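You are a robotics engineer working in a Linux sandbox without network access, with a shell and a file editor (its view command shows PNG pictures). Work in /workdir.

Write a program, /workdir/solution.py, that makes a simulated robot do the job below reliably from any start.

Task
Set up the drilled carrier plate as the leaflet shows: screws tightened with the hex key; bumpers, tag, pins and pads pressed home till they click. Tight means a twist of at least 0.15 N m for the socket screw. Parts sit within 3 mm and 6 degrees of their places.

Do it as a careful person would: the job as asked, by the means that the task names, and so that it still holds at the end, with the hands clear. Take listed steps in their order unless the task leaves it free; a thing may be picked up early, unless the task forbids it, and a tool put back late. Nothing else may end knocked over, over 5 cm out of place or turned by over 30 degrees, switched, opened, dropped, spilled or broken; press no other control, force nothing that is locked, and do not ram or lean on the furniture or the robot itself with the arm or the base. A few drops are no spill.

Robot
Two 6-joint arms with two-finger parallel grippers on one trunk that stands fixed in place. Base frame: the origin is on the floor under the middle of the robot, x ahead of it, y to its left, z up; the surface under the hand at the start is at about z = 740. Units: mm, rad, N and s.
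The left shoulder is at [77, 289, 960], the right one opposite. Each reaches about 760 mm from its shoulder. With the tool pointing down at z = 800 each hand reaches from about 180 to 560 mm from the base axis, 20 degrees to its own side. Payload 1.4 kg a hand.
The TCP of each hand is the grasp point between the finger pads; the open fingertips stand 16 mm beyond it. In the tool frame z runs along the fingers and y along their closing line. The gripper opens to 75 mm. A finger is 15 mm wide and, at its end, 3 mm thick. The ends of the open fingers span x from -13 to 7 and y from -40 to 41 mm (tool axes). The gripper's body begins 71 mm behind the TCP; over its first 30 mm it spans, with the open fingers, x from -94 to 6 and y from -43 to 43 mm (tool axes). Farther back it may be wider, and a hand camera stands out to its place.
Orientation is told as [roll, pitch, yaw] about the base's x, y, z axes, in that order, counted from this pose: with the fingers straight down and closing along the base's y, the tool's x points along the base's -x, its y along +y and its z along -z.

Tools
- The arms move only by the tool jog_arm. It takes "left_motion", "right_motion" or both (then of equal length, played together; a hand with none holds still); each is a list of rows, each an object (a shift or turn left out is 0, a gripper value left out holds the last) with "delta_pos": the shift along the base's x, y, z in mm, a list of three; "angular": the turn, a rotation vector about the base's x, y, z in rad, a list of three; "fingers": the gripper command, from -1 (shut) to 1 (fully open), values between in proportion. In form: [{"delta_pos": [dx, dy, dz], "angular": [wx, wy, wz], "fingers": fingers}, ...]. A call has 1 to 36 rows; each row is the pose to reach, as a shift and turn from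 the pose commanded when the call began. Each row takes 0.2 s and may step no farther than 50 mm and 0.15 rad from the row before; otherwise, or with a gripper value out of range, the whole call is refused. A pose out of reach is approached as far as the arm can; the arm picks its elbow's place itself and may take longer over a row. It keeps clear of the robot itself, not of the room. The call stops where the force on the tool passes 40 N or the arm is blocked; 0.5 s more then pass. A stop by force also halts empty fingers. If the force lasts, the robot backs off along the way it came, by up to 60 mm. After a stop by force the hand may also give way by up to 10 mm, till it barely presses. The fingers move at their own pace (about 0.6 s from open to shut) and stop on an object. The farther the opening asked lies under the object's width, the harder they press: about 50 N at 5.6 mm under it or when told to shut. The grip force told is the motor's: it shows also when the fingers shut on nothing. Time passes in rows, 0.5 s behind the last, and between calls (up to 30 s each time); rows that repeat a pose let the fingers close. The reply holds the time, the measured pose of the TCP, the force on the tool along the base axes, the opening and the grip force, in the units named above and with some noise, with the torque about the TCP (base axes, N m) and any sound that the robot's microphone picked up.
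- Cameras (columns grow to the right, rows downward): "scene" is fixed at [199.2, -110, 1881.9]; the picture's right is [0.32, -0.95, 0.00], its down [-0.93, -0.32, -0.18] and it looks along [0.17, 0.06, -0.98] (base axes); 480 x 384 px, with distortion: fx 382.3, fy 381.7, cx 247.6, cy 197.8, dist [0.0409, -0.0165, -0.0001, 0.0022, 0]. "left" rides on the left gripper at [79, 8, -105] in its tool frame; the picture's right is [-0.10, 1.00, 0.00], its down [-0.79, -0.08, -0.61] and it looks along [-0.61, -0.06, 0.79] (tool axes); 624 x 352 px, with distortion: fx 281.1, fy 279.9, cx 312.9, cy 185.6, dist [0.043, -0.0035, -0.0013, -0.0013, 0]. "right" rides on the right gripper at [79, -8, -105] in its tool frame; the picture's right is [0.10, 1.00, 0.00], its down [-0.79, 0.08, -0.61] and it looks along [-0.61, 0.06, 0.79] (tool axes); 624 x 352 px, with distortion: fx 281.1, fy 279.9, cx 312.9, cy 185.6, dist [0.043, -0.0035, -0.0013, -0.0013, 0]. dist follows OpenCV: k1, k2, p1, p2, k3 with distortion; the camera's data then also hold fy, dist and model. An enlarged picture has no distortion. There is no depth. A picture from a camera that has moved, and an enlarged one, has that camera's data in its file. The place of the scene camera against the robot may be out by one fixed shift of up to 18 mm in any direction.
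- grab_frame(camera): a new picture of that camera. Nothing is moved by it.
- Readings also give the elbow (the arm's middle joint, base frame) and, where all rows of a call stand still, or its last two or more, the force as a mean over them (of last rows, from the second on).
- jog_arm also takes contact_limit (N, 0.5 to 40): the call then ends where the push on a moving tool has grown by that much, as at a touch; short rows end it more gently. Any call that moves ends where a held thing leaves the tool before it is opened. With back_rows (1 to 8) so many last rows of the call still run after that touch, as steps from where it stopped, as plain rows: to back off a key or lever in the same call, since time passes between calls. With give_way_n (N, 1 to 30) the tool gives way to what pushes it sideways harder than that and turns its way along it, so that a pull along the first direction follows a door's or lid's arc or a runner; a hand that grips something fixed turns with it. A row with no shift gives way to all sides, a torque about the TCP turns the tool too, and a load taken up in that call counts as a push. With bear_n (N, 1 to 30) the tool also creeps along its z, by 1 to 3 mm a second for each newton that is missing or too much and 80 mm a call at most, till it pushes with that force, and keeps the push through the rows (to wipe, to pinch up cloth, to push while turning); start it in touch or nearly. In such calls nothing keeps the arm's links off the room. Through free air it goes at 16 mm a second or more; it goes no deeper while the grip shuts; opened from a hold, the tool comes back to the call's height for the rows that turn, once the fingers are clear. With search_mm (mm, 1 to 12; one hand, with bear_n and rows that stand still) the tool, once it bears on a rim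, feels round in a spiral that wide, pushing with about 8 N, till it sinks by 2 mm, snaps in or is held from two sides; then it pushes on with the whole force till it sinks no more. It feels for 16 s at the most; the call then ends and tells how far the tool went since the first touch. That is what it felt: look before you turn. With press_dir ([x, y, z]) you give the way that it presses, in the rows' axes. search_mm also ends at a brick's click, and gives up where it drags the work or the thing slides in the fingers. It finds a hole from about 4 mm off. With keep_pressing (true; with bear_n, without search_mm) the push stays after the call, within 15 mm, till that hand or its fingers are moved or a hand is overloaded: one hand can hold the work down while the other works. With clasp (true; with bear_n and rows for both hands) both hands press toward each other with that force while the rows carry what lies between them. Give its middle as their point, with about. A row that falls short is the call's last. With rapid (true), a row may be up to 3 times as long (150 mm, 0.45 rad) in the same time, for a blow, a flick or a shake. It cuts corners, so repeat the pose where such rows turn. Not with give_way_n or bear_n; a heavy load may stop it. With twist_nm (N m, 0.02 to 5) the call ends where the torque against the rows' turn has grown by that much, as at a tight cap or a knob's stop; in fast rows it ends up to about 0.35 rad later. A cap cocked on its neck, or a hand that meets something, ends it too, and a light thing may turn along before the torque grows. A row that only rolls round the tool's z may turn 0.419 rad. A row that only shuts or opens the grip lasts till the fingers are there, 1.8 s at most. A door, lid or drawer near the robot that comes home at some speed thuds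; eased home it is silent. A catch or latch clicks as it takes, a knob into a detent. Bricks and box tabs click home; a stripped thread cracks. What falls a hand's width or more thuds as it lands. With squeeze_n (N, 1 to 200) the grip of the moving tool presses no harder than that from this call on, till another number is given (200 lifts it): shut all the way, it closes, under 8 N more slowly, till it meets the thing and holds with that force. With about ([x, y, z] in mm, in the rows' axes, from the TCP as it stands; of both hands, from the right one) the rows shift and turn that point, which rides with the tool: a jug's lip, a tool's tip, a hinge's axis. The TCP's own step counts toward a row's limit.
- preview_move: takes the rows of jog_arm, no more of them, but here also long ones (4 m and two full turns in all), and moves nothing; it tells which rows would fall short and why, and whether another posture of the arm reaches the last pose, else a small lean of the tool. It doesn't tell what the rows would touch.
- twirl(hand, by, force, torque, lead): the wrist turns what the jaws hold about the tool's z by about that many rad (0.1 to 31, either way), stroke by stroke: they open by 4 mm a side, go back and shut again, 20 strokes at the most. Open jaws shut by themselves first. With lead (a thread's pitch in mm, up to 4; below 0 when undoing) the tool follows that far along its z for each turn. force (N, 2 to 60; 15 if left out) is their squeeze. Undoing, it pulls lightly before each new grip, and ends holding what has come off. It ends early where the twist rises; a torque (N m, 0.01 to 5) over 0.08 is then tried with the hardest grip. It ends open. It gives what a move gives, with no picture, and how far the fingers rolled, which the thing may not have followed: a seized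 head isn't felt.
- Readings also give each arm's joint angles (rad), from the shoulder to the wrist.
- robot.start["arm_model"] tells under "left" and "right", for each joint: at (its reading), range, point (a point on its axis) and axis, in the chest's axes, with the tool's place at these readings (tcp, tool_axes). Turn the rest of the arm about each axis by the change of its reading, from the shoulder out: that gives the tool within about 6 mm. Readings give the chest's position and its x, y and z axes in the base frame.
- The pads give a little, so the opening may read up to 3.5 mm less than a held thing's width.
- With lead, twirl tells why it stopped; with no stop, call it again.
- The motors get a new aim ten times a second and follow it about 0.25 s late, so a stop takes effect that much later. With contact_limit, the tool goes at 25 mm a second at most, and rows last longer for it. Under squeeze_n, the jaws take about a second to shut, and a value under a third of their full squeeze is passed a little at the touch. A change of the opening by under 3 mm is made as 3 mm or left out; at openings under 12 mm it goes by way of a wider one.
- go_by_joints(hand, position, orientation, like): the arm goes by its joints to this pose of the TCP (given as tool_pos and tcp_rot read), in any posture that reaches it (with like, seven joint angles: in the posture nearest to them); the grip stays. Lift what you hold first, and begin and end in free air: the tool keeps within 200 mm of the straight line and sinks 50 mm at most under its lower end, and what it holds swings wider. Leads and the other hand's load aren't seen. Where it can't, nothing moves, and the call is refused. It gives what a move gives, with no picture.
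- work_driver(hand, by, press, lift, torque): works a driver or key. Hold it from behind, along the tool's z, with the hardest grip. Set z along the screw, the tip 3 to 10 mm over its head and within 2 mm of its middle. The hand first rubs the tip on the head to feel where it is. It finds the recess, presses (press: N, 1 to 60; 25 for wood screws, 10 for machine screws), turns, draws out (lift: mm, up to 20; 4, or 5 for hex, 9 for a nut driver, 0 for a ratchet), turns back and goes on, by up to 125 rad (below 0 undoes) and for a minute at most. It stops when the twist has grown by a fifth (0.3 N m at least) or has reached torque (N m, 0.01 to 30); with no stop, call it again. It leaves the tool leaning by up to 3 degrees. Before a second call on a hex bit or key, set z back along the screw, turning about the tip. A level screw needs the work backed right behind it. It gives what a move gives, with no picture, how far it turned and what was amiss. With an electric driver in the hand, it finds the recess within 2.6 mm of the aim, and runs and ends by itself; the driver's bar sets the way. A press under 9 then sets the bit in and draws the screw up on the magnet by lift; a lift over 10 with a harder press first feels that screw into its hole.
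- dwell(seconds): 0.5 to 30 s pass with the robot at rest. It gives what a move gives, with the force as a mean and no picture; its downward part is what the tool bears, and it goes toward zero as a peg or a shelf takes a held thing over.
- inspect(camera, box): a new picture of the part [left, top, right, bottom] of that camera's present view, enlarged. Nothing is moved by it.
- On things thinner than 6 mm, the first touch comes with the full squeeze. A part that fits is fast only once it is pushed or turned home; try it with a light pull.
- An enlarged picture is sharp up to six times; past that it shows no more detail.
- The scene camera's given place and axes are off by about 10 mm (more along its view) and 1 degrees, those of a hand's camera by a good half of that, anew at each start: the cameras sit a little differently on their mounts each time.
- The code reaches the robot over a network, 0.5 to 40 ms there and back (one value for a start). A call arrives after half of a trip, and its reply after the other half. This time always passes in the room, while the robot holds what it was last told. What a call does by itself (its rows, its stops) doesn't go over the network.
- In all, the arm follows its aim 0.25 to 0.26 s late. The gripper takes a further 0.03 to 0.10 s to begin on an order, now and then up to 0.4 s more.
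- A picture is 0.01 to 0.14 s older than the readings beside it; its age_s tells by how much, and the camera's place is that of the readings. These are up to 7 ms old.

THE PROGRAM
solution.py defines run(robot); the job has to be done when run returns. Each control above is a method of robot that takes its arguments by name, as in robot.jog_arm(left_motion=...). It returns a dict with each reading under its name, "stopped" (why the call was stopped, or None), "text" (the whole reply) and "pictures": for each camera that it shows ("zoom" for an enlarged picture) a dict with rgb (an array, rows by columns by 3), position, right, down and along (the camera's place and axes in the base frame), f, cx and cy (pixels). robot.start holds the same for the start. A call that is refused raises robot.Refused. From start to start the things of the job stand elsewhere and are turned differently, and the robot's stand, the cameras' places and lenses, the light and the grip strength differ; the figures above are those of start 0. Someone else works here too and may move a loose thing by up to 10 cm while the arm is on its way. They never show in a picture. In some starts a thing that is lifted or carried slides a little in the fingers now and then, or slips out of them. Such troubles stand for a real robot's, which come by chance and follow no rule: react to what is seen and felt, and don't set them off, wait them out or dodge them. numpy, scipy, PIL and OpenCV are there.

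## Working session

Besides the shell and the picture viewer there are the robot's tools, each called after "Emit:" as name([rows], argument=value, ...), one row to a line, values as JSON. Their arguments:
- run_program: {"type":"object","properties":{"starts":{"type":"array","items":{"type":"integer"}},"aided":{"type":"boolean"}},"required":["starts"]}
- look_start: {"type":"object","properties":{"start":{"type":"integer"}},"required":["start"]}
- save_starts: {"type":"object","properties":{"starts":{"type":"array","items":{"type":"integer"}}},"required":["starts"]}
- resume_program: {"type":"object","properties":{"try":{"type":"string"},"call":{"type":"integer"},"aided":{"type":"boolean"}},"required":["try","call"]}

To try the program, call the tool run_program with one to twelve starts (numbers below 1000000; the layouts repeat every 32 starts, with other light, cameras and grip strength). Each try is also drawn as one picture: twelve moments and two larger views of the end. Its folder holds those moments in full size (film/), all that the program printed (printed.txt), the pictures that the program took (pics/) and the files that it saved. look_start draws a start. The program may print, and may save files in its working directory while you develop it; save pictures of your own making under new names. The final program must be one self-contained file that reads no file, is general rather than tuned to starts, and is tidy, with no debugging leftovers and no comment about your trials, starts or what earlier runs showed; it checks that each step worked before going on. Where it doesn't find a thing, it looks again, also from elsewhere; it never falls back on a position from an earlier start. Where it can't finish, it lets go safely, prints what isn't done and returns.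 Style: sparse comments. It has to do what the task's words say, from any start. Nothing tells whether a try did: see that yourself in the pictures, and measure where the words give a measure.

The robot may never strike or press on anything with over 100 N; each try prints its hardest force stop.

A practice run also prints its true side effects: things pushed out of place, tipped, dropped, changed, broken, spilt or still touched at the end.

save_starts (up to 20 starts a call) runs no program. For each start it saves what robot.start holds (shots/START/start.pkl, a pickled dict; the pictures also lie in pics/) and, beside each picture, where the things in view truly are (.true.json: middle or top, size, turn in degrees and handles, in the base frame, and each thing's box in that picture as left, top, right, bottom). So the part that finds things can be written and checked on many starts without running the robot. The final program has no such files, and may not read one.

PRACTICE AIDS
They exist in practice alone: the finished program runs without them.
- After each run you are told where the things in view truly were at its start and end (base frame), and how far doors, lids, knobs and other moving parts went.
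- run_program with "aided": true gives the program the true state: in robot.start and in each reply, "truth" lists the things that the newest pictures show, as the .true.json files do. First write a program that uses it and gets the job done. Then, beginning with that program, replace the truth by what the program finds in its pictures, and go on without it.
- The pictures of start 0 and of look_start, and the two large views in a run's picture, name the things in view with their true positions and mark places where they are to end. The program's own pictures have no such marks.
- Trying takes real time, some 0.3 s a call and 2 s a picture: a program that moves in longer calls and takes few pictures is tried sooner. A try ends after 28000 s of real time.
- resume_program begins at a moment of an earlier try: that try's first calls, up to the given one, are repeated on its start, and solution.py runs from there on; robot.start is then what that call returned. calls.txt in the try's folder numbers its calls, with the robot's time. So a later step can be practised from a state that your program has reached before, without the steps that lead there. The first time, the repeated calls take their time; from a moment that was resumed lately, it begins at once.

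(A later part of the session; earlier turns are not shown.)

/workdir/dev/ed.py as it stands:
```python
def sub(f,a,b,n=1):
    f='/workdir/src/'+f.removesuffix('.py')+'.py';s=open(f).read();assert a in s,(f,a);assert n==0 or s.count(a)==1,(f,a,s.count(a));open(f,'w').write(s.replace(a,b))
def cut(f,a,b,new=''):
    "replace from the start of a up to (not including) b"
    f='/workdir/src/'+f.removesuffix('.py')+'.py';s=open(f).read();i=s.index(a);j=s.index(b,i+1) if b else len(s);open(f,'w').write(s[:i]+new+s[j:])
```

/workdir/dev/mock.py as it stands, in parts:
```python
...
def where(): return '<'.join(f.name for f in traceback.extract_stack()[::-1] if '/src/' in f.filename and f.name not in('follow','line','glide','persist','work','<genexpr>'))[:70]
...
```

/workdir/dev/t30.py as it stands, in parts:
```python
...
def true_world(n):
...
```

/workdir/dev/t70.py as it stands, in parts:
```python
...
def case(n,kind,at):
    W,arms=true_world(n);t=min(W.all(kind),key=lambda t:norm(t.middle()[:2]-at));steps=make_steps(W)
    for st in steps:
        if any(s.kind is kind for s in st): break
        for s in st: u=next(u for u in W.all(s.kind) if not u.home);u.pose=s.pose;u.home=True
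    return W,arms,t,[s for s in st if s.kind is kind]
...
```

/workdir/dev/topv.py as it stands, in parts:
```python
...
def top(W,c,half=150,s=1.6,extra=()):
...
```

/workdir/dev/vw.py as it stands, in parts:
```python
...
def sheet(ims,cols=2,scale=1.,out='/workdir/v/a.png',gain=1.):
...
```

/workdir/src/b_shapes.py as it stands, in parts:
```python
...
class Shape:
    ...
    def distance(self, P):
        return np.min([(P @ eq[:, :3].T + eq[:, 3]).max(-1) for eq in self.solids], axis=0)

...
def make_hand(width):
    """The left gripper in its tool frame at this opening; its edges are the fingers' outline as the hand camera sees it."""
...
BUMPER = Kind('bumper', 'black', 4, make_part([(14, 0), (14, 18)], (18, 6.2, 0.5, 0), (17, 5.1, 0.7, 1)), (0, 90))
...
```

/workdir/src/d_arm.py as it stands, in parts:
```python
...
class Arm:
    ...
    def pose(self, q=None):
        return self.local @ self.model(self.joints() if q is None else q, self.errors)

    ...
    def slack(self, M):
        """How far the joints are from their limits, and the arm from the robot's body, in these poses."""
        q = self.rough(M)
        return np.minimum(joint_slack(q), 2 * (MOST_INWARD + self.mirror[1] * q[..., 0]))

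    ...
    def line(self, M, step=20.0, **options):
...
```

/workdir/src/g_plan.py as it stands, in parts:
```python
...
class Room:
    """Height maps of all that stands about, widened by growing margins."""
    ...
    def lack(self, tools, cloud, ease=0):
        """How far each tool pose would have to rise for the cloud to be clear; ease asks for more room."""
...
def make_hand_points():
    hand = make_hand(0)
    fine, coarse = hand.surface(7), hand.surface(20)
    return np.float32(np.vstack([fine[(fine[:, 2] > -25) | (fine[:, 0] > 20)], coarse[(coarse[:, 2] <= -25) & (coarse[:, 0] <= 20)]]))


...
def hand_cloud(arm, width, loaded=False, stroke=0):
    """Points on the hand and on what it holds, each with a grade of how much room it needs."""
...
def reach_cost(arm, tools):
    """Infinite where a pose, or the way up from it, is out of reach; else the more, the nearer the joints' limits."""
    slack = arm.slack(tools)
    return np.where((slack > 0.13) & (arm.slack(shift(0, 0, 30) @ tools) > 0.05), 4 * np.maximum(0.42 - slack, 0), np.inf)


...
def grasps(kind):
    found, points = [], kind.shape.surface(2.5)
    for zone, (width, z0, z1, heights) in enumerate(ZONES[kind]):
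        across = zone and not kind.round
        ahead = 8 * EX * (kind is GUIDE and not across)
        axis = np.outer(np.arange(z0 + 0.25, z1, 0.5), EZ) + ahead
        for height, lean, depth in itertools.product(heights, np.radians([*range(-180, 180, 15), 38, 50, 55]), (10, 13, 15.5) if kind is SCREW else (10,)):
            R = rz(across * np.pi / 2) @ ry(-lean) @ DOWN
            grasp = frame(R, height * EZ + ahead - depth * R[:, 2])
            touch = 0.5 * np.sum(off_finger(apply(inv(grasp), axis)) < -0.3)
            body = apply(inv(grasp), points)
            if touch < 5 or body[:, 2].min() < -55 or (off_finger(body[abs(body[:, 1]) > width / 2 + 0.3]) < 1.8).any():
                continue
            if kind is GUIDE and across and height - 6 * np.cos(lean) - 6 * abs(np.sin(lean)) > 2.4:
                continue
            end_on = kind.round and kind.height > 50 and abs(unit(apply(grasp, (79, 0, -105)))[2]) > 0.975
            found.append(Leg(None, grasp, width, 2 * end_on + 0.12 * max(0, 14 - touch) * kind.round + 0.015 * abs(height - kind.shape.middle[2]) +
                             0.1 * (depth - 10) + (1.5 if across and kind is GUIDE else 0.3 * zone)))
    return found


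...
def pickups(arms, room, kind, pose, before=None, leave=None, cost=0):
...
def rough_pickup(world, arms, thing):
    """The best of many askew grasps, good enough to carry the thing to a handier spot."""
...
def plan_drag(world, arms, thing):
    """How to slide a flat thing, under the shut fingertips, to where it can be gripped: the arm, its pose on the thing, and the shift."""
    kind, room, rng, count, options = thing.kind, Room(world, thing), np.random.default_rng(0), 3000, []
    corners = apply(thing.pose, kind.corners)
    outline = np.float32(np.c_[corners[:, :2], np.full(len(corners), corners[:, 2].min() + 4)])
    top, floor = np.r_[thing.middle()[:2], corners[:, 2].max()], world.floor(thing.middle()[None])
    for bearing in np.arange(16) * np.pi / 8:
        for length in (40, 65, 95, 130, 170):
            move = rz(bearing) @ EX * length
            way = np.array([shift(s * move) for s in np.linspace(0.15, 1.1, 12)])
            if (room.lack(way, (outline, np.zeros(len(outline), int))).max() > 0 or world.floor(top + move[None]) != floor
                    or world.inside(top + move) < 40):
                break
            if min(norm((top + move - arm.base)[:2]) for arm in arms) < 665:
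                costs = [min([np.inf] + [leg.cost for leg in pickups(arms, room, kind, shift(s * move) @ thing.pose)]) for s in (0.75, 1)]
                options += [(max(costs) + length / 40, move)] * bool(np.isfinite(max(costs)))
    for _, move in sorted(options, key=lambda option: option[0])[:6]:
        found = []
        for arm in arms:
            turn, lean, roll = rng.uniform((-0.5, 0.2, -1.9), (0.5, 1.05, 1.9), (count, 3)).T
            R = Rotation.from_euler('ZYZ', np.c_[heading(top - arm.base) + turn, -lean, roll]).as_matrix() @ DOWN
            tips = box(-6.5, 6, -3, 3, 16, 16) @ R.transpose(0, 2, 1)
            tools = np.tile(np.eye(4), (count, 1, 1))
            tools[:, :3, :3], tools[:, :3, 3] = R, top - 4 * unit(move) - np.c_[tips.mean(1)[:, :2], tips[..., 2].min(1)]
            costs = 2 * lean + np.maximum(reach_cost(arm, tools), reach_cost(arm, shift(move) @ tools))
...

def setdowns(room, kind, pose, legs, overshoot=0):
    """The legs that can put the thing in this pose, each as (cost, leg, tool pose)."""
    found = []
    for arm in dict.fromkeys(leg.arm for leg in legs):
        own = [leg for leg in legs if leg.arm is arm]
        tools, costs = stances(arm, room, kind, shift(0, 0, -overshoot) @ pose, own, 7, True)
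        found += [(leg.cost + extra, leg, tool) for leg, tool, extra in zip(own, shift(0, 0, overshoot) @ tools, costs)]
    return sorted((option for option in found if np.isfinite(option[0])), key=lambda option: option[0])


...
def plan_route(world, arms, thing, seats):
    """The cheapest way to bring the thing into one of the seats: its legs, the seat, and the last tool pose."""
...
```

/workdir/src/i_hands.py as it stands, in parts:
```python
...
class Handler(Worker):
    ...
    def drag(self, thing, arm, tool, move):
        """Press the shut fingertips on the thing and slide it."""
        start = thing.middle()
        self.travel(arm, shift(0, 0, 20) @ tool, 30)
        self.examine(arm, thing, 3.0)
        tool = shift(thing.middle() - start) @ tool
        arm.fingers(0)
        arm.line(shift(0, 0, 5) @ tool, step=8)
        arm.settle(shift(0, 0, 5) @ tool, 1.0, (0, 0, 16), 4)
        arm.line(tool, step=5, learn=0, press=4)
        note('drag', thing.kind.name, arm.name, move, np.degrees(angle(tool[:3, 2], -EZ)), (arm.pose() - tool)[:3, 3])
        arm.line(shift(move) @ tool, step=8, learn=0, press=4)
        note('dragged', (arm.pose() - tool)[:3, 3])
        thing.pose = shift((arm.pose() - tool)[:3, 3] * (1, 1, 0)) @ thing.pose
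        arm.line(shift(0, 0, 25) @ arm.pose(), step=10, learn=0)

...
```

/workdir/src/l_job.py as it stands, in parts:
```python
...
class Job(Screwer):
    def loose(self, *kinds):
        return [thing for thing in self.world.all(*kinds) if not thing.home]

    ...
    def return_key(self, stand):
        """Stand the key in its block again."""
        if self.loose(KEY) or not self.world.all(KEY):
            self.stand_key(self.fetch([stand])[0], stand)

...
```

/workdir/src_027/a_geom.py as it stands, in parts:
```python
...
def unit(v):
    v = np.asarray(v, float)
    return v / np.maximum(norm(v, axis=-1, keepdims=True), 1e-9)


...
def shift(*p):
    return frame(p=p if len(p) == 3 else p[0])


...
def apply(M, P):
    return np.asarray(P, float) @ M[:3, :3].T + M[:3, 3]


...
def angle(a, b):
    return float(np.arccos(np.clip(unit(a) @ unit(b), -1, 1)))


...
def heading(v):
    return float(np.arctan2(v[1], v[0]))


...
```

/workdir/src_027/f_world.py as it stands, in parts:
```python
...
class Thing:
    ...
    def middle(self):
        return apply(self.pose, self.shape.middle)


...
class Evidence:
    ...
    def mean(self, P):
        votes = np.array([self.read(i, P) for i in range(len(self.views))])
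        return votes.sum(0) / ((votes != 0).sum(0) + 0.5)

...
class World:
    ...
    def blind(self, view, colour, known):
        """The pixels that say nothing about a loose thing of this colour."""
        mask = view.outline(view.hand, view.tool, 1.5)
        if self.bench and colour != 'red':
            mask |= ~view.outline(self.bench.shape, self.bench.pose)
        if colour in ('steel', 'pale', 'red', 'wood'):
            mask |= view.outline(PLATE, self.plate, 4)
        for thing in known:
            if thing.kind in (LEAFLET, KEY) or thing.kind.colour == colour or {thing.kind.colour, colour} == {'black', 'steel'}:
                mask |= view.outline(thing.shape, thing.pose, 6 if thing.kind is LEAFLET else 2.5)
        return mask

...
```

```bash
cd /workdir; cat dev/mock.py | cut -c1-260; sed -n 125,193p src/h_moves.py
```

```text
"""python mock.py [-c] [-f RATE] [-v] LAYOUT... : kinematic dry run of Job.work over the true layouts"""
import lib,traceback,copy
from lib import *
from t30 import true_world
G=lib.__dict__
args=sys.argv[1:];COLL='-c' in args;VERB='-v' in args;RATE=0.
if '-f' in args: i=args.index('-f');RATE=float(args[i+1]);del args[i:i+2]
args=[a for a in args if a[0]!='-']
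NOTEFILE[0]=sys.stdout if VERB else open('/dev/null','w')
class S: pass
def where(): return '<'.join(f.name for f in traceback.extract_stack()[::-1] if '/src/' in f.filename and f.name not in('follow','line','glide','persist','work','<genexpr>'))[:70]
def chance(k=1): return S.rng.random()<RATE*k
def call(self,name,**a): self.reply['t']+=a.get('seconds',0);return self.reply
Link.call=call
def setw(arm,w): arm.link.reply[arm.name+'_grip_width']=w
def play(self,joints,width=None,**o):
    self.link.reply['t']+=.2*len(joints)+.5;S.calls+=1
    self.command=self.motors=self.links=joints[-1]
    if width is not None:
        setw(self,S.width if width==0 else width)
        self.link.reply[self.name+'_finger_force']=50*(width==0)
Arm.play=play
Arm.joints=lambda s:s.goal
Arm.load=lambda s,q,w:0*q
_follow=Arm.follow
def collide(arm,path,width):
    job=S.job;W=job.world;qs=[arm.goal]
    for q in path: qs+=list(np.linspace(qs[-1],q,int(abs(q-qs[-1]).max()/.04)+2)[1:])
    held=[a.held for a in job.arms];w=arm.width()
    for i,q in enumerate(qs[1:]):
        if i==3 and width: w=width
        M=arm.pose(q);P=apply(M,hand_cloud(arm,w,True)[0]);nh=len(hand_cloud(arm,w)[0])
        if P[:,2].min()>1010: continue
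        for name,sh,T in [('plate',PLATE,W.plate),('bench',Shape().add_solid(box(-213,482,-615,606,-30,0)),W.bench.pose)]+[(t.kind.name,t.shape,t.pose) for t in W.things if t not in held]:
            Q=apply(inv(T),P);k=np.flatnonzero(norm(Q-sh.middle,axis=1)<sh.radius+1)
            if len(k):
                d=sh.distance(Q[k]);j=d.argmin()
                if d[j]<-.6 and (k[j]<nh or not any(s in where() for s in('enter','push','tighten','set_down','pick','return_key','rise<take_key'))):
                    key=(where(),name,'hand' if k[j]<nh else 'held');S.coll[key]=min(S.coll.get(key,0),round(d[j],1))
        o=job.other(arm)
        if hand_distance([M],hand_cloud(arm,w),o)<0 and 'hand_over' not in where(): S.coll[(where(),'other hand','')]=-1
def follow(self,path,learn=.3,press=0.,**o):
    if min(joint_slack(q) for q in path)<0: S.coll[(where(),'limit','')]=-1
    if COLL: collide(self,path,o.get('width'))
    _follow(self,path,0,press,**o)
    if self.held and len(path)>2 and chance(.3):
        print('   *slip',self.held.kind.name,where());t=self.held;setw(self,0.)
        S.drop[t]=next(iter(resting_poses(S.job.world,Room(S.job.world,t),t.kind,t.kind.rests[-1:])[::-1]));raise Stopped('the held thing left the tool')
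    if chance(.1): print('   *stop',where());raise Stopped('force')
Arm.follow=follow
def bear(self,M,force,point,torque=(0,0,0),step=15.):
    seat=S.seat
    if force[2]<0 and seat is not None and self.held:
        h=apply(inv(seat.pose)@M,self.grip[:3,3])[2];to=0 if seat.kind not in CLICKING or -force[2]>13 else min(h,3)
        if seat.kind is not KEY and chance(.5): to=h
        M=shift(0,0,to-h)@M
        if seat.kind in CLICKING and to==0: self.link.heard+='heard: a snap'
    if joint_slack(self.solve(M))<0: S.coll[(where(),'limit','')]=-1
    if COLL: collide(self,[self.solve(M)],None)
    self.goal=self.solve(M);self.glide([self.goal],rest=2)
Arm.bear=bear
class V: pass
def look(self,points=None,least=104):
    v=V();v.joints,v.arm,v.hand=self.goal,self,self.hand();self.place(v);S.pics+=1;return v
Arm.look=look
def mfit(shape,M,shots,sigma,pivot=None,blockers=(),search=True,colour=None):
    if blockers: blockers(shots[0][0])
    if chance(.5): print('   *nofit',where());return Fit(M,np.eye(6),.1,100)
    return Fit(M,np.eye(6),.9,100)
G['fit']=mfit;G['colour_fill']=lambda *a:1.;G['find_plate']=lambda views:None
World.coverage=lambda s,v,P:1.*(norm(P-v.pose[:3,3],axis=1)<420)
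World.find_fixture=lambda s,v,k:[]
def find_missing(self,views,kinds=None):
    for t in S.all:
        if t not in self.things and len(self.all(t.kind))<t.kind.count:
            u=Thing(t.kind,S.drop.pop(t,t.pose));S.all[S.all.index(t)]=u;self.things.append(u)
World.find_missing=find_missing
def wrap_method(cls,name,pre):
    f=getattr(cls,name)
    def g(self,*a,**k): pre(self,*a,**k);return f(self,*a,**k)
    setattr(cls,name,g)
wrap_method(Handler,'grip',lambda s,arm,thing,leg,tool,o:setattr(S,'width',leg.width-1.5 if not chance() else 0.))
wrap_method(Fitter,'push',lambda s,arm,seat,*a:setattr(S,'seat',seat))
def pre_tighten(s,arm,seat): S.seat,S.left=socket(seat),1.5
wrap_method(Screwer,'tighten',pre_tighten)
_mk=Screwer.move_key
def move_key(s,arm,seat,turn,place,press):
    was=heading((inv(seat.pose)@arm.pose()@arm.grip)[:3,0]);place=np.array(place,float)
    if press>0: place[2]=0;S.left-=wrap(was-turn)
    _mk(s,arm,seat,turn,place,press)
    s.link.reply[arm.name+'_torque']=[0,0,.04+1.3*max(0,-S.left) if press>0 else 0.]
Screwer.move_key=move_key
def pre_stroke(s,arm,screw,grasp,first,span): S.width=12.;S.sunk[screw]=S.sunk.get(screw,0)+.8*span*PITCH/6.283
wrap_method(Screwer,'stroke',pre_stroke)
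_sh=Screwer.screw_height
def screw_height(s,arm,seat,doubt):
    _sh(s,arm,seat,doubt);S.z0.setdefault(seat.thing,seat.pose[2,3]);return S.z0[seat.thing]-S.sunk.get(seat.thing,0)-seat.pose[2,3]
Screwer.screw_height=screw_height
if hasattr(Job,'drag'):
    wrap_method(Job,'drag',lambda s,*a:setattr(S,'width',0.))
_note=G['note']
def mnote(*a):
    if a[0]=='=====':
        legs=a[3]
        if len(legs)>2 or a[6]>8 or a[5]>44: S.routes.append(f"{a[2]}:"+''.join(('^' if l[1] else '_')+l[0][0]+str(l[3]) for l in legs)+f">{a[5]:.0f}={a[6]:.0f}")
    if a[0]=='drag': S.routes.append(f'DRAG {a[1]} {a[3].round()}')
    if a[0] not in('land','view'): _note(*a)
G['note']=mnote
for n in [int(a) for a in args] or LAYOUTS:
    W,arms=true_world(n);t0=time.time();W.ghosts=[]
    for t in W.all(SCREW): t.pose=shift(0,0,max(0,TABLE-apply(t.pose,SCREW.corners)[:,2].min()))@t.pose
    for t in W.all(KEY): t.pose=t.pose@shift(0,0,TABLE+BLOCK.height-KEY.stub-t.pose[2,3])
    job=Job.__new__(Job);job.link,job.arms,job.world,job.rng=arms[0].link,arms,W,np.random.default_rng(0)
    S.job,S.rng,S.calls,S.pics,S.coll,S.routes,S.sunk,S.z0,S.all,S.drop,S.seat=job,np.random.default_rng(n),0,0,{},[],{},{},list(W.things),{},None
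    job.link.reply=dict(job.link.reply,t=0.)
    for a in arms: job.link.reply[a.name+'_torque']=[0,0,0]
    for a in arms: a.goal=a.command=a.motors=a.links=parked(a)
    job.survey=lambda:None
    print(f'--- {n}',W.plate[:2,3].round(),flush=True)
    try: job.run()
    except Exception: traceback.print_exc(file=sys.stdout)
    print(f"    sim {job.link.reply['t']:.0f}s calls {S.calls} pics {S.pics} cpu {time.time()-t0:.0f}s",' '.join(S.routes))
    for k,v in S.coll.items(): print('    COLL',k,v)
    def survey(self):
        """Look over the bench, calibrate on the plate, and find the things."""
        views = []
        for arm in self.arms:
            arm.follow([parked(arm)], rest=2, width=75)
        for arm in self.arms:
            own, plate = self.sweep(arm)
            poses = self.calibration_poses(arm, plate)
            while poses:
                arm.follow([poses.pop(int(np.argmin([abs(q - arm.goal).max() for q in poses])))], rest=2, step=45)
                own.append(arm.look())
            arm.follow([parked(arm)], step=45)
            arm.match_readings(own)
            views += own
        self.world = World(learn_arms(self.arms, views), views)
        self.stock_take(views)

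    def look_at(self, spot, earlier=(), enlarged=False):
        """Pictures of the spot from well above the things, from a side that the earlier views lack."""
        room, options = Room(self.world), []
        sides = [unit(view.pose[:3, 3] - spot) for view in earlier if norm(view.pose[:3, 3] - spot) < 330]
        for arm in self.arms:
            if arm.held is None:
                draws = self.rng.uniform((-0.6, -0.4, -1.6, 200, -0.4), (0.5, 0.4, 1.6, 380, 0.1), (300, 5))
                tools = np.array([arm.viewing(spot, rz(heading(spot - arm.base)) @ ry(-tilt) @ rx(side) @ rz(roll) @ DOWN, far, (0, up, 1))
                                  for tilt, side, roll, far, up in draws])
                good = (arm.slack(tools) > 0.2) & (tools[:, 2, 3] > 880) & (tools[:, 1, 3] * np.sign(arm.base[1]) > -130)
                good[good] = room.lack(tools[good], hand_cloud(arm, 75), 3) < -15
                for M, far in zip(tools[good], draws[good, 3]):
                    side = unit((M @ arm.eye)[:3, 3] - spot)
                    cost = far / 150 - 2 * side[2] - 1.5 * min([0.6] + [angle(side, old) for old in sides]) + 0.25 * abs(arm.rough(M) - arm.goal).max()
                    options.append((cost, arm, M))
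        if not options:
            return []
        _, arm, M = min(options, key=lambda option: option[0])
        self.travel(arm, M, 75)
        return [arm.look()] + [arm.look(spot + box(-50, 50, -50, 50, -10, 30)) for _ in range(enlarged)]

    def look_round(self, views, count):
        """More pictures, of the stretches of the bench that the views show least."""
        world, grid = self.world, self.world.grid(25)[1:, 1:].reshape(-1, 3) + 15 * EZ
        grid = grid[(grid[:, 0] > 190) & (np.min([norm((grid - base)[:, :2], axis=1) for base in BASES.values()], axis=0) < 760)]
        for thing in world.all(LEAFLET):
            at = apply(inv(thing.pose), grid)
            grid = grid[(at[:, 0] < -100) | (abs(at[:, 1]) > 230)]
        seen = sum((world.coverage(view, grid) for view in views), np.zeros(len(grid)))
        near = np.exp(-(norm(grid[:, None] - grid, axis=2) / 90) ** 2)
        for _ in range(count):
            i = np.argmax(near @ np.exp(-seen))
            new = self.look_at(grid[i], views)
            seen += 0.3 * near[i] + sum(world.coverage(view, grid) for view in new)
            views += new

    def stock_take(self, views):
        """Find every thing, looking again where one is missing or unsure."""
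        world = self.world
        self.look_round(views, 5)
        for attempt in range(3):
            world.find_missing(views)
            unsure = [thing for thing in world.things if not thing.sure]
            if attempt == 2 or not unsure and not world.missing():
                break
            for thing in sorted(unsure, key=lambda thing: thing.middle()[1])[:8]:
                views += self.look_at(thing.middle(), views, True)
                world.things.remove(thing)
            self.look_round(views, 5 if len(world.missing()) > len(unsure) else 0)
        for arm in self.arms:
            self.park(arm)
        return views
```

```bash
cd /workdir/dev; export OMP_NUM_THREADS=1 OPENBLAS_NUM_THREADS=1; grep -n "^BUMPER\|^PAD\|^GUIDE\|^TAG" -A1 ../src/b_shapes.py | cut -c1-220; cat t70.py t72.py | cut -c1-240; cat t82.py | cut -c1-200
```

```text
306:GUIDE = Kind('end guide', 'orange', 2, make_guide(), (0, 90, 180), round=False, weight=0.4)
307-SCREW = Kind('screw', 'black', 2, make_part([(3.2, 0), (3.9, 0.8), (3.9, 25), (6.5, 25), (6.5, 32.6), (6.1, 33)], (33, 3.8, 0.5, 0)),
--
309:TAG = Kind('tag', 'brass', 1, make_part([(3, 0), (4, 1), (4, 10), (14, 10), (14, 21), (12, 23)], (23, 8, 1, 1), (23, 6, 1, -1)),
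310-           (0, 42, 90, 180), 10, weight=0.5, lies=(0, 42, 180))
311:BUMPER = Kind('bumper', 'black', 4, make_part([(14, 0), (14, 18)], (18, 6.2, 0.5, 0), (17, 5.1, 0.7, 1)), (0, 90))
312-THIN_PIN = Kind('thin pin', 'steel', 1, make_pin(5, 10, 6), (0, 90), 13, weight=1.2)
--
316:PAD = Kind('pad', 'green', 4, make_part([(12, 0), (12, 13.5), (11, 14.5)]), (0, 90))
317-PARTS = (GUIDE, SCREW, TAG, BUMPER, THIN_PIN, THICK_PIN, SHORT_POST, TALL_POST, PAD)
from lib import *
from t30 import true_world
from topv import top
CASES=[(4,SCREW,(261,47)),(6,SCREW,(539,312)),(9,TAG,(305,239)),(10,SCREW,(246,458)),(11,BUMPER,(693,7)),(14,SCREW,(649,473)),(15,PAD,(619,32)),(16,GUIDE,(689,-1)),(16,PAD,(752,-320)),(16,PAD,(759,-139)),(20,GUIDE,(542,-158)),(21,THICK_PIN,
def case(n,kind,at):
    W,arms=true_world(n);t=min(W.all(kind),key=lambda t:norm(t.middle()[:2]-at));steps=make_steps(W)
    for st in steps:
        if any(s.kind is kind for s in st): break
        for s in st: u=next(u for u in W.all(s.kind) if not u.home);u.pose=s.pose;u.home=True
    return W,arms,t,[s for s in st if s.kind is kind]
if __name__=='__main__':
  ims=[]
  for n,kind,at in CASES:
    W,arms,t,seats=case(n,kind,at)
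    room=Room(W,t);legs=pickups(arms,room,kind,t.pose);r=plan_route(W,arms,t,seats)
    m=t.middle();z=t.pose[:3,2]
    near=sorted((round(float(o.shape.distance(apply(inv(o.pose),m[None]))[0])),o.kind.name) for o in W.things+[type('P',(),dict(shape=PLATE,pose=W.plate,kind=Kind('plate','steel',1,PLATE)))] if o is not t)[:2]
    print(n,kind.name,m.round(),'ROUTE' if r else '','axis',z.round(2),'r',[round(norm((m-b)[:2])) for b in BASES.values()],'picks',[(l.arm.name[0],l.width,round(np.degrees(angle(l.take[:3,2],-EZ))),round(float(l.cost),1)) for l in sorted(l
    im=top(W,m);cv2.putText(im,f'{n} {kind.name}',(4,14),0,.5,(255,255,0));ims.append(cv2.resize(im,(300,300)))
  cv2.imwrite('../v/a.png',np.vstack([np.hstack(ims[i:i+4]) for i in range(0,16,4)])[...,::-1])
from t70 import *
ims=[]
for n,kind,at in CASES:
    W,arms,t,seats=case(n,kind,at);t.pose=shift(0,0,max(0,TABLE-apply(t.pose,kind.corners)[:,2].min()))@t.pose
    t0=time.time();r=plan_route(W,arms,t,seats);t1=time.time();leg=rough_pickup(W,arms,t);t2=time.time();extra=[];msg=''
    if leg:
        msg=f"rough {leg.arm.name} w{leg.width:.0f} cost {leg.cost:.1f} lean {np.degrees(angle(leg.take[:3,2],-EZ)):.0f} ytilt {np.degrees(np.arcsin(leg.take[2,1])):.0f} skew {np.degrees(gap(leg.take@inv(leg.grasp),t.pose)[1]):.0f}";extra=[
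    elif kind.height<25:
        d=plan_drag(W,arms,t)
        if d: msg=f"drag {d[0].name} {d[2].round()} lean {np.degrees(angle(d[1][:3,2],-EZ)):.0f} ytilt {np.degrees(np.arcsin(d[1][2,1])):.0f}";extra=[(make_hand(0),d[1],d[0].mirror)]
    print(n,kind.name,'ROUTE' if r else '',msg,f'{t1-t0:.1f} {t2-t1:.1f} {time.time()-t2:.1f}',flush=True)
    im=top(W,t.middle(),extra=extra);cv2.putText(im,f'{n} {kind.name}',(4,14),0,.5,(255,255,0));ims.append(cv2.resize(im,(300,300),interpolation=cv2.INTER_AREA))
cv2.imwrite('../v/a.png',np.vstack([np.hstack(ims[i:i+4]) for i in range(0,16,4)])[...,::-1])
from harness import *
B=[np.array([60,300]),np.array([60,-300])]
for n in range(32):
    try: T=truth(n)
    except Exception: continue
    far=[(round(min(norm(np.array(t['centre'][:2])-b) for b in B)),TRUE[t['name']].name,round(t['tilt'])) for t in T]
    print(n,[f for f in sorted(far)[::-1] if f[0]>655],end='; ')
```

```bash
cd /workdir/dev; export OMP_NUM_THREADS=1 OPENBLAS_NUM_THREADS=1; cat > e3.py <<'E'
from ed import *
cut('g_plan',"    for _, move in sorted(options, key=lambda option: option[0])[:6]:","def setdowns(","""    full, found = Room(world), []
    for (cost, move), arm in itertools.product(sorted(options, key=lambda option: option[0])[:8], arms):
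        rear = ((top - corners) @ unit(move)).max()
        turn, lean, roll, beyond = rng.uniform((-0.5, 0.2, -2, -8), (0.5, 1.05, 2, 24), (count, 4)).T
        R = Rotation.from_euler('ZYZ', np.c_[heading(top - arm.base) + turn, -lean, roll]).as_matrix() @ DOWN
        tips, hook = box(-6.5, 6, -3, 3, 16, 16) @ R.transpose(0, 2, 1), beyond > 0
        spots = top - np.outer(np.where(hook, rear + beyond, 0.5 * rear), unit(move)) - np.outer(hook, 8 * EZ)
        tools = np.tile(np.eye(4), (count, 1, 1))
        tools[:, :3, :3], tools[:, :3, 3] = R, spots - np.c_[tips.mean(1)[:, :2], tips[..., 2].min(1)]
        costs = cost + 2 * lean + np.where(hook, 0.05 * beyond, 5) + np.maximum(reach_cost(arm, tools), reach_cost(arm, shift(move) @ tools))
        for place, s in [(full, 0)] + [(room, s) for s in np.linspace(0, 1.15, 8)]:
            good = np.isfinite(costs) & (hook | (place is room))
            costs[good] += np.where(place.lack(shift(s * move - 3 * EZ * (place is room)) @ tools[good], hand_cloud(arm, 0)) > 0, np.inf, 0)
        best = costs.argmin()
        found += [(costs[best], arm, tools[best], move + 7 * hook[best] * unit(move))] * bool(np.isfinite(costs[best]))
    return min(found, key=lambda option: option[0])[1:] if found else None


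""")
sub('g_plan','"""How to slide a flat thing, under the shut fingertips, to where it can be gripped: the arm, its pose on the thing, and the shift."""','"""How the shut fingertips, behind a flat thing or on it, can slide it to where it can be gripped: the arm, its pose, and the shift."""')
sub('g_plan',"np.random.default_rng(0), 3000, []","np.random.default_rng(0), 5000, []")
sub('i_hands','''        """Press the shut fingertips on the thing and slide it."""''','''        """Slide the thing along with the shut fingertips."""''')
sub('i_hands',"""        arm.line(tool, step=5, learn=0, press=4)""","""        press = 4 if apply(tool, 16 * EZ)[2] > apply(thing.pose, thing.kind.corners)[:, 2].max() else 1
        arm.line(tool, step=5, learn=0, press=press)""")
sub('i_hands',"arm.line(shift(move) @ tool, step=8, learn=0, press=4)","arm.line(shift(move) @ tool, step=6, learn=0, press=press)")
sub('f_world',"if colour in ('steel', 'pale', 'red', 'wood'):","if colour in ('steel', 'pale', 'wood'):")
sub('g_plan',"Leg(None, grasp, width, 2 * end_on","Leg(None, grasp, width, 3 * end_on")
sub('l_job',"""        if self.loose(KEY) or not self.world.all(KEY):
""","""        keys = [key for key in self.world.all(KEY) if all(arm.held is not key for arm in self.arms)]
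        if not (keys and keys[0].pose[2, 2] > 0.98 and norm(apply(inv(stand.pose), keys[0].pose[:3, 3])) < 15):
""")
E
python e3.py; cat > t90.py <<'E'
from t70 import *
ims=[]
for n,kind in ((7,BUMPER),(11,BUMPER),(24,BUMPER),(16,PAD),(16,GUIDE),(26,GUIDE)):
  W,arms=true_world(n)
  for at in [t.middle()[:2] for t in W.all(kind) if min(norm((t.middle()-b)[:2]) for b in BASES.values())>685]:
    W,arms,t,seats=case(n,kind,at);t.pose=shift(0,0,max(0,TABLE-apply(t.pose,kind.corners)[:,2].min()))@t.pose
    r=plan_route(W,arms,t,seats);leg=rough_pickup(W,arms,t);t2=time.time();extra=[];msg=f'rough {leg.cost:.1f}' if leg else ''
    d=plan_drag(W,arms,t)
    if d: msg+=f" drag {d[0].name} {d[2].round()} lean {np.degrees(angle(d[1][:3,2],-EZ)):.0f} ytilt {np.degrees(np.arcsin(d[1][2,1])):.0f} tip {(apply(d[1],16*EZ)-t.middle()).round()} slack {d[0].slack(d[1]):.2f}";extra=[(make_hand(0),d[1],d[0].mirror)]
    print(n,kind.name,t.middle().round(),'ROUTE' if r else '',msg,f'{time.time()-t2:.1f}',flush=True)
    im=top(W,t.middle(),extra=extra);cv2.putText(im,f'{n} {kind.name}',(4,14),0,.5,(255,255,0));ims.append(cv2.resize(im,(300,300),interpolation=cv2.INTER_AREA))
sheet(ims,4,1)
E
python t90.py
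```

```text
7 bumper [ 754. -203.  749.] ROUTE rough 3.7 drag right [-47.   0.   0.] lean 55 ytilt 52 tip [20.  0.  5.] slack 0.37 1.5
11 bumper [693.   7. 749.]   drag left [  0. 170.   0.] lean 42 ytilt -42 tip [-0. -7. 11.] slack 0.14 0.5
24 bumper [ 753. -270.  749.] ROUTE rough 2.8 drag right [-47.   0.   0.] lean 55 ytilt 52 tip [19.  0.  5.] slack 0.44 1.8
16 pad [ 752. -320.  747.]  rough 3.0 drag right [-47.   0.   0.] lean 55 ytilt 52 tip [17.  0.  2.] slack 0.46 1.6
16 pad [ 759. -139.  747.]   drag right [-94. -39.   0.] lean 60 ytilt 56 tip [17.  7.  3.] slack 0.27 1.1
16 end guide [689.  -1. 749.]  rough 4.8 drag right [-52. 127.   0.] lean 45 ytilt 45 tip [ 15. -36.   3.] slack 0.18 0.6
26 end guide [ 767. -223.  749.]  rough 5.1 drag right [-94. -39.   0.] lean 60 ytilt 57 tip [32. 13.  5.] slack 0.34 0.8
```

View /workdir/v/a.png

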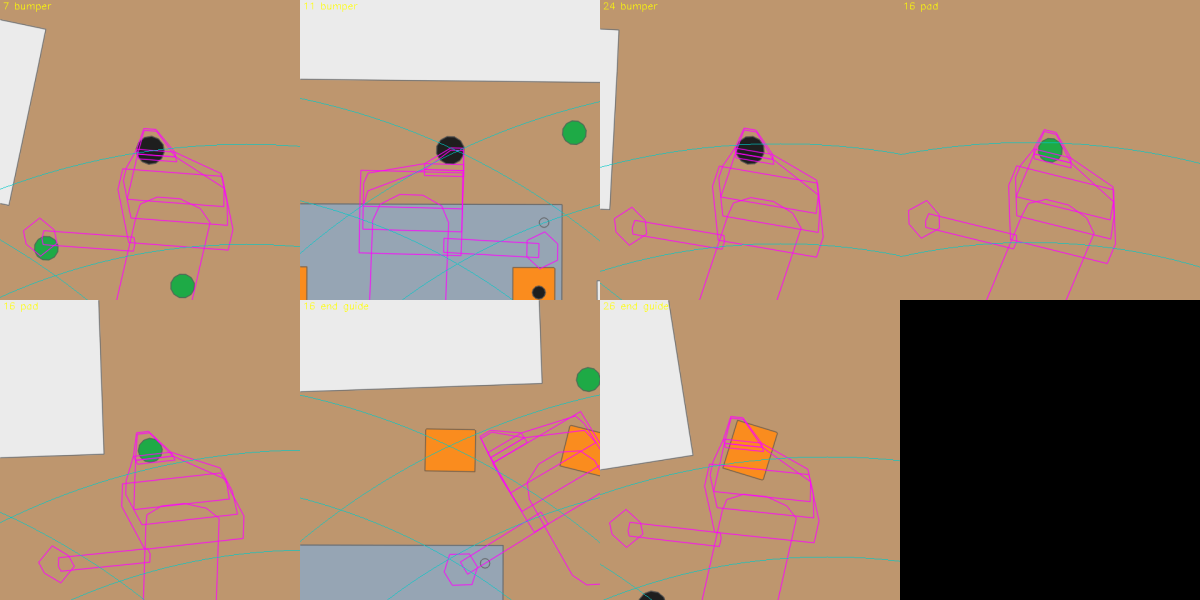

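```bash
cd /workdir/dev; export OMP_NUM_THREADS=1 OPENBLAS_NUM_THREADS=1; grep -n "def make_hand" -A22 ../src/b_shapes.py | cut -c1-200; cat > t91.py <<'E'
from t70 import *
W,arms,t,seats=case(7,BUMPER,(754,-203));print(t.pose.round(1))
arm,tool,move=plan_drag(W,arms,t);P=apply(tool,hand_cloud(arm,0)[0]);print(Room(W).lack(tool[None],hand_cloud(arm,0)))
Q=P-t.middle();print(Q[np.argsort(Q[:,2])[:12]].round(1).tolist());print(t.shape.distance(apply(inv(t.pose),P)).min())
E
python t91.py
```

```text
238:def make_hand(width):
239-    """The left gripper in its tool frame at this opening; its edges are the fingers' outline as the hand camera sees it."""
240-    hand = Shape()
241-    for side in (1, -1):
242-        def at(*points):
243-            return [(x, side * (y + width / 2), z) for x, y, z in points]
244-        for a, b, gap in (((5.5, 3.35, 13), (6.6, 7.8, -13.75), 1), ((6.6, 7.8, -13.75), (5.1, 20.75, -40), 2),
245-                          ((5, 1.2, 16.5), (5, 2.2, 16.5), 0.15)):
246-            hand.add_line(*at(a, b), EX, EX, gap, dark=-side)
247-        for a, b, gap in (((-6.2, 0, 15), (4.7, 0.15, 16), 1), ((-31, 0.3, -15), (-6.2, 0, 15), 2)):
248-            hand.add_line(*at(a, b), -side * EY, -side * EY, gap, dark=-side)
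249-        knee = [(7, 0, -14), (7, 8, -14), (-32, 0, -14), (-32, 8, -14)]
250-        hand.add_solid(at((6, 0, 16), (6, 3, 16), (-6.5, 0, 16), (-6.5, 3, 16), *knee))
251-        hand.add_solid(at(*knee, (7, 0, -62), (7, 31, -55), (7, 31, -71), (7, 0, -71), (-92, 0, -71), (-92, 31, -71),
252-                          (-88, 0, -48), (-88, 24, -48)))
253-    hand.add_solid(box(-95, 7, -44, 44, -92, -66))
254-    hand.add_solid(prism(circle(-44, 0, 38, 10), -215, -92))
255-    hand.add_solid(box(-11, 11, -11, 11, -11, 11) @ ry(-0.657).T + (88.5, 10, -118.5))
256-    hand.add_solid(np.vstack([box(-10, -10, -5, 5, -131, -121), box(85, 85, 5, 15, -124, -114)]))
257-    return hand
258-
259-
260-def make_rack():
[[   0.8    0.6    0.   753.8]
 [  -0.6    0.8   -0.  -203.4]
 [  -0.     0.     1.   740. ]
 [   0.     0.     0.     1. ]]
[-0.09]
[[18.1, 5.7, 1.0], [20.0, 6.1, 3.4], [20.0, 6.1, 3.4], [20.0, 6.1, 3.4], [20.0, 6.1, 3.4], [20.0, 6.1, 3.4], [20.0, 6.1, 3.4], [17.2, -6.5, 3.6], [21.8, 6.5, 5.7], [21.8, 6.5, 5.7], [19.0, -6.1, 6.0], [19.0, -6.1, 6.0]]
1.2922299339927577
```

```bash
cd /workdir/dev; export OMP_NUM_THREADS=1 OPENBLAS_NUM_THREADS=1; grep -n "def surface" -A11 ../src/b_shapes.py; cat >> t91.py <<'E'
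C=hand_cloud(arm,0)[0];print(np.unique(C[(C[:,2]>-8)&(C[:,1]>0)].round(1),axis=0).tolist());print(tool.round(2))
E
python t91.py | tail -6
```

```text
139:    def surface(self, gap):
140-        """The corners, and points about so far apart on the faces."""
141-        found = []
142-        for points in self.hulls:
143-            for corners in points[ConvexHull(points).simplices]:
144-                n = int(2 * np.ptp(corners, axis=0).max() / gap) + 1
145-                found.append(np.array([(i, j, n - i - j) for i in range(n + 1) for j in range(n + 1 - i)]) @ corners / n)
146-        found = np.vstack(found)
147-        found = found[self.distance(found) > -0.5]
148-        return np.vstack([*self.hulls, found[np.unique(found // gap, axis=0, return_index=True)[1]]])
149-
150-    @functools.cached_property
1.2922299339927577
[[-23.5, 1.0, -4.0], [-20.700000762939453, 1.2999999523162842, -0.699999988079071], [-17.799999237060547, 1.7000000476837158, 2.700000047683716], [-12.199999809265137, 2.299999952316284, 9.300000190734863], [-9.5, 5.5, 1.0], [-9.399999618530273, 6.800000190734863, -6.5], [-6.5, 3.0, 16.0], [-3.0999999046325684, 4.199999809265137, 8.5], [-3.0, 5.5, 1.0], [-2.9000000953674316, 6.800000190734863, -6.5], [6.0, 3.0, 16.0], [6.199999809265137, 2.299999952316284, 9.300000190734863], [6.400000095367432, 1.7000000476837158, 2.700000047683716], [6.699999809265137, 1.0, -4.0]]
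[[   0.07    0.6     0.79  760.6 ]
 [   0.98    0.12   -0.18 -200.17]
 [  -0.21    0.79   -0.58  762.89]
 [   0.      0.      0.      1.  ]]
```

```bash
cd /workdir/dev; export OMP_NUM_THREADS=1 OPENBLAS_NUM_THREADS=1; cat > e4.py <<'E'
from ed import *
sub('g_plan',"""    return np.float32(np.vstack([fine[(fine[:, 2] > -25) | (fine[:, 0] > 20)], coarse[(coarse[:, 2] <= -25) & (coarse[:, 0] <= 20)]]))""",
"""    backs = np.linspace([(6, 3, 16), (0, 3, 16), (-6.5, 3, 16)], [(7, 8, -14), (-12, 8, -14), (-32, 8, -14)], 7).reshape(-1, 3)
    return np.float32(np.vstack([fine[(fine[:, 2] > -25) | (fine[:, 0] > 20)], coarse[(coarse[:, 2] <= -25) & (coarse[:, 0] <= 20)],
                                 backs, backs * (1, -1, 1)]))""")
sub('g_plan',"(0.5, 1.05, 2, 24)","(0.5, 1.05, 2, 28)")
E
python e4.py; python t90.py
```

```text
7 bumper [ 754. -203.  749.] ROUTE rough 3.7 drag right [-67.  28.   0.] lean 59 ytilt -42 tip [ 25. -10.   6.] slack 0.34 1.5
11 bumper [693.   7. 749.]   drag left [  0. 170.   0.] lean 42 ytilt -42 tip [-0. -7. 11.] slack 0.14 0.5
24 bumper [ 753. -270.  749.] ROUTE rough 2.8 drag right [-33. -33.   0.] lean 57 ytilt 42 tip [16. 17.  6.] slack 0.45 1.8
16 pad [ 752. -320.  747.]  rough 3.0 drag right [-43.  18.   0.] lean 57 ytilt -50 tip [ 23. -10.   3.] slack 0.42 1.8
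16 pad [ 759. -139.  747.]   drag right [-65.   0.   0.] lean 57 ytilt -56 tip [ 6. -0. 10.] slack 0.42 1.2
16 end guide [689.  -1. 749.]  rough 4.8 drag right [-39.  94.   0.] lean 45 ytilt 44 tip [ 14. -34.   3.] slack 0.37 0.7
26 end guide [ 767. -223.  749.]  rough 5.1 drag right [-72. -72.   0.] lean 58 ytilt 53 tip [25. 26.  5.] slack 0.31 0.8
```

```bash
cd /workdir/dev; export OMP_NUM_THREADS=1 OPENBLAS_NUM_THREADS=1; cat > t92.py <<'E'
from t70 import *
W,arms,thing,seats=case(11,BUMPER,(693,7));world=W
print([(t.kind.name,t.middle().round()) for t in W.things if norm((t.middle()-thing.middle())[:2])<230],W.plate[:3,3],np.degrees(heading(W.plate[:3,0])))
room,full,rng,count=Room(W,thing),Room(W),np.random.default_rng(0),30000
top_=np.r_[thing.middle()[:2],758]
for deg in (67,90,100,112,135,-90,-112,-135):
  move=rz(np.radians(deg))@EX*60
  for arm in arms:
    turn, lean, roll, beyond = rng.uniform((-0.7, 0.2, -2, 0), (0.7, 1.1, 2, 28), (count, 4)).T
    R = Rotation.from_euler('ZYZ', np.c_[heading(top_ - arm.base) + turn, -lean, roll]).as_matrix() @ DOWN
    tips= box(-6.5, 6, -3, 3, 16, 16) @ R.transpose(0, 2, 1)
    spots = top_ - np.outer(14+beyond, unit(move)) - 8*EZ
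    tools = np.tile(np.eye(4), (count, 1, 1))
    tools[:, :3, :3], tools[:, :3, 3] = R, spots - np.c_[tips.mean(1)[:, :2], tips[..., 2].min(1)]
    g=np.isfinite(reach_cost(arm,tools));a=g.sum();g[g]=full.lack(tools[g],hand_cloud(arm,0))<=0;b=g.sum();c=[]
    for s in np.linspace(0,3,10):
        g[g]=room.lack(shift(s*move-3*EZ)@tools[g],hand_cloud(arm,0))<=0;c.append(int(g.sum()))
    print(deg,arm.name,a,b,c)
for y in range(-200,260,30): print(y,[round(min([np.inf]+[l.cost for l in pickups(arms,room,BUMPER,shift(x,y,0)@thing.pose)]),1) for x in (-20,0,20)],end=' ')
E
python t92.py
```

```text
[('end guide', array([552., 171., 777.])), ('end guide', array([551., -77., 777.])), ('pad', array([ 711., -117.,  747.])), ('bumper', array([693.,   7., 749.])), ('leaflet', array([853., -23., 869.])), ('screw', array([552., 176., 784.])), ('screw', array([551., -82., 784.]))] [551.44  47.4  768.  ] -0.18301805083121436
67 left 5686 193 [51, 51, 51, 51, 51, 51, 51, 48, 40, 31]
67 right 8367 1054 [499, 460, 400, 359, 355, 355, 353, 351, 347, 344]
90 left 4140 36 [6, 6, 5, 5, 5, 3, 3, 0, 0, 0]
90 right 7005 916 [619, 539, 438, 374, 360, 345, 303, 262, 232, 205]
100 left 3589 10 [0, 0, 0, 0, 0, 0, 0, 0, 0, 0]
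100 right 6197 692 [422, 337, 253, 149, 93, 47, 21, 3, 1, 0]
112 left 2983 0 [0, 0, 0, 0, 0, 0, 0, 0, 0, 0]
112 right 5191 466 [256, 165, 80, 10, 0, 0, 0, 0, 0, 0]
135 left 2316 1 [0, 0, 0, 0, 0, 0, 0, 0, 0, 0]
135 right 3542 98 [30, 11, 0, 0, 0, 0, 0, 0, 0, 0]
-90 left 7842 1274 [951, 927, 876, 798, 721, 613, 424, 228, 19, 9]
-90 right 3294 3 [0, 0, 0, 0, 0, 0, 0, 0, 0, 0]
-112 left 6167 559 [336, 313, 245, 108, 11, 0, 0, 0, 0, 0]
-112 right 2178 0 [0, 0, 0, 0, 0, 0, 0, 0, 0, 0]
-135 left 4443 186 [78, 39, 12, 0, 0, 0, 0, 0, 0, 0]
-135 right 1464 0 [0, 0, 0, 0, 0, 0, 0, 0, 0, 0]
-200 [np.float64(0.7), np.float64(1.2), np.float64(1.5)] -170 [np.float64(0.7), np.float64(1.2), np.float64(1.8)] -140 [np.float64(1.2), np.float64(1.7), inf] -110 [np.float64(2.4), inf, inf] -80 [np.float64(2.9), np.float64(2.2), np.float64(4.5)] -50 [inf, np.float64(3.2), np.float64(3.8)] -20 [inf, np.float64(3.8), inf] 10 [inf, inf, inf] 40 [np.float64(3.3), inf, inf] 70 [np.float64(2.9), np.float64(3.8), inf] 100 [np.float64(2.2), np.float64(3.5), np.float64(3.9)] 130 [np.float64(2.9), np.float64(1.4), inf] 160 [np.float64(1.4), np.float64(1.2), np.float64(1.9)] 190 [np.float64(1.1), np.float64(1.4), np.float64(1.9)] 220 [np.float64(1.1), np.float64(2.4), inf] 250 [inf, inf, inf] 
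```

```bash
cd /workdir; wc -l src/*.py dev/mock.py dev/drive.py dev/plan.py dev/harness.py; cat dev/plan.py; cat dev/drive.py; cat solution.py
```

```text
    99 src/a_geom.py
   317 src/b_shapes.py
   187 src/c_vision.py
   335 src/d_arm.py
    73 src/e_plate.py
   264 src/f_world.py
   418 src/g_plan.py
   193 src/h_moves.py
   217 src/i_hands.py
   159 src/j_fit.py
   250 src/k_screws.py
   210 src/l_job.py
   123 dev/mock.py
    14 dev/drive.py
     2 dev/plan.py
    59 dev/harness.py
  2920 total
SPAN=3600
def select(job): pass
exec(open('/workdir/dev/plan.py').read())
def hook(tag,job,*a):
    if tag in('seat','screws','survey'): checkpoint(job,tag)
    if tag=='survey':
        print('survey',f"t {job.link.reply['t']:.0f}",check_world(job.world,startno()%32));select(job)
HOOKS.append(hook)
def run(robot):
    job,spy=restore(robot);LIMIT[0]=robot.start['t']+SPAN
    try:
        if job is None: job=Job(spy);job.run()
        else: job.survey=lambda:None;steps=job.steps;lib.make_steps=lambda w:steps;job.run()
    except Abort: print('ABORT')
    finally:
        print(f"t {spy.t:.0f} calls {spy.n} cpu {time.process_time():.0f}")
import sys
sys.path.insert(0,'/workdir/dev')
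from harness import *
exec(open('/workdir/dev/drive.py').read())
```

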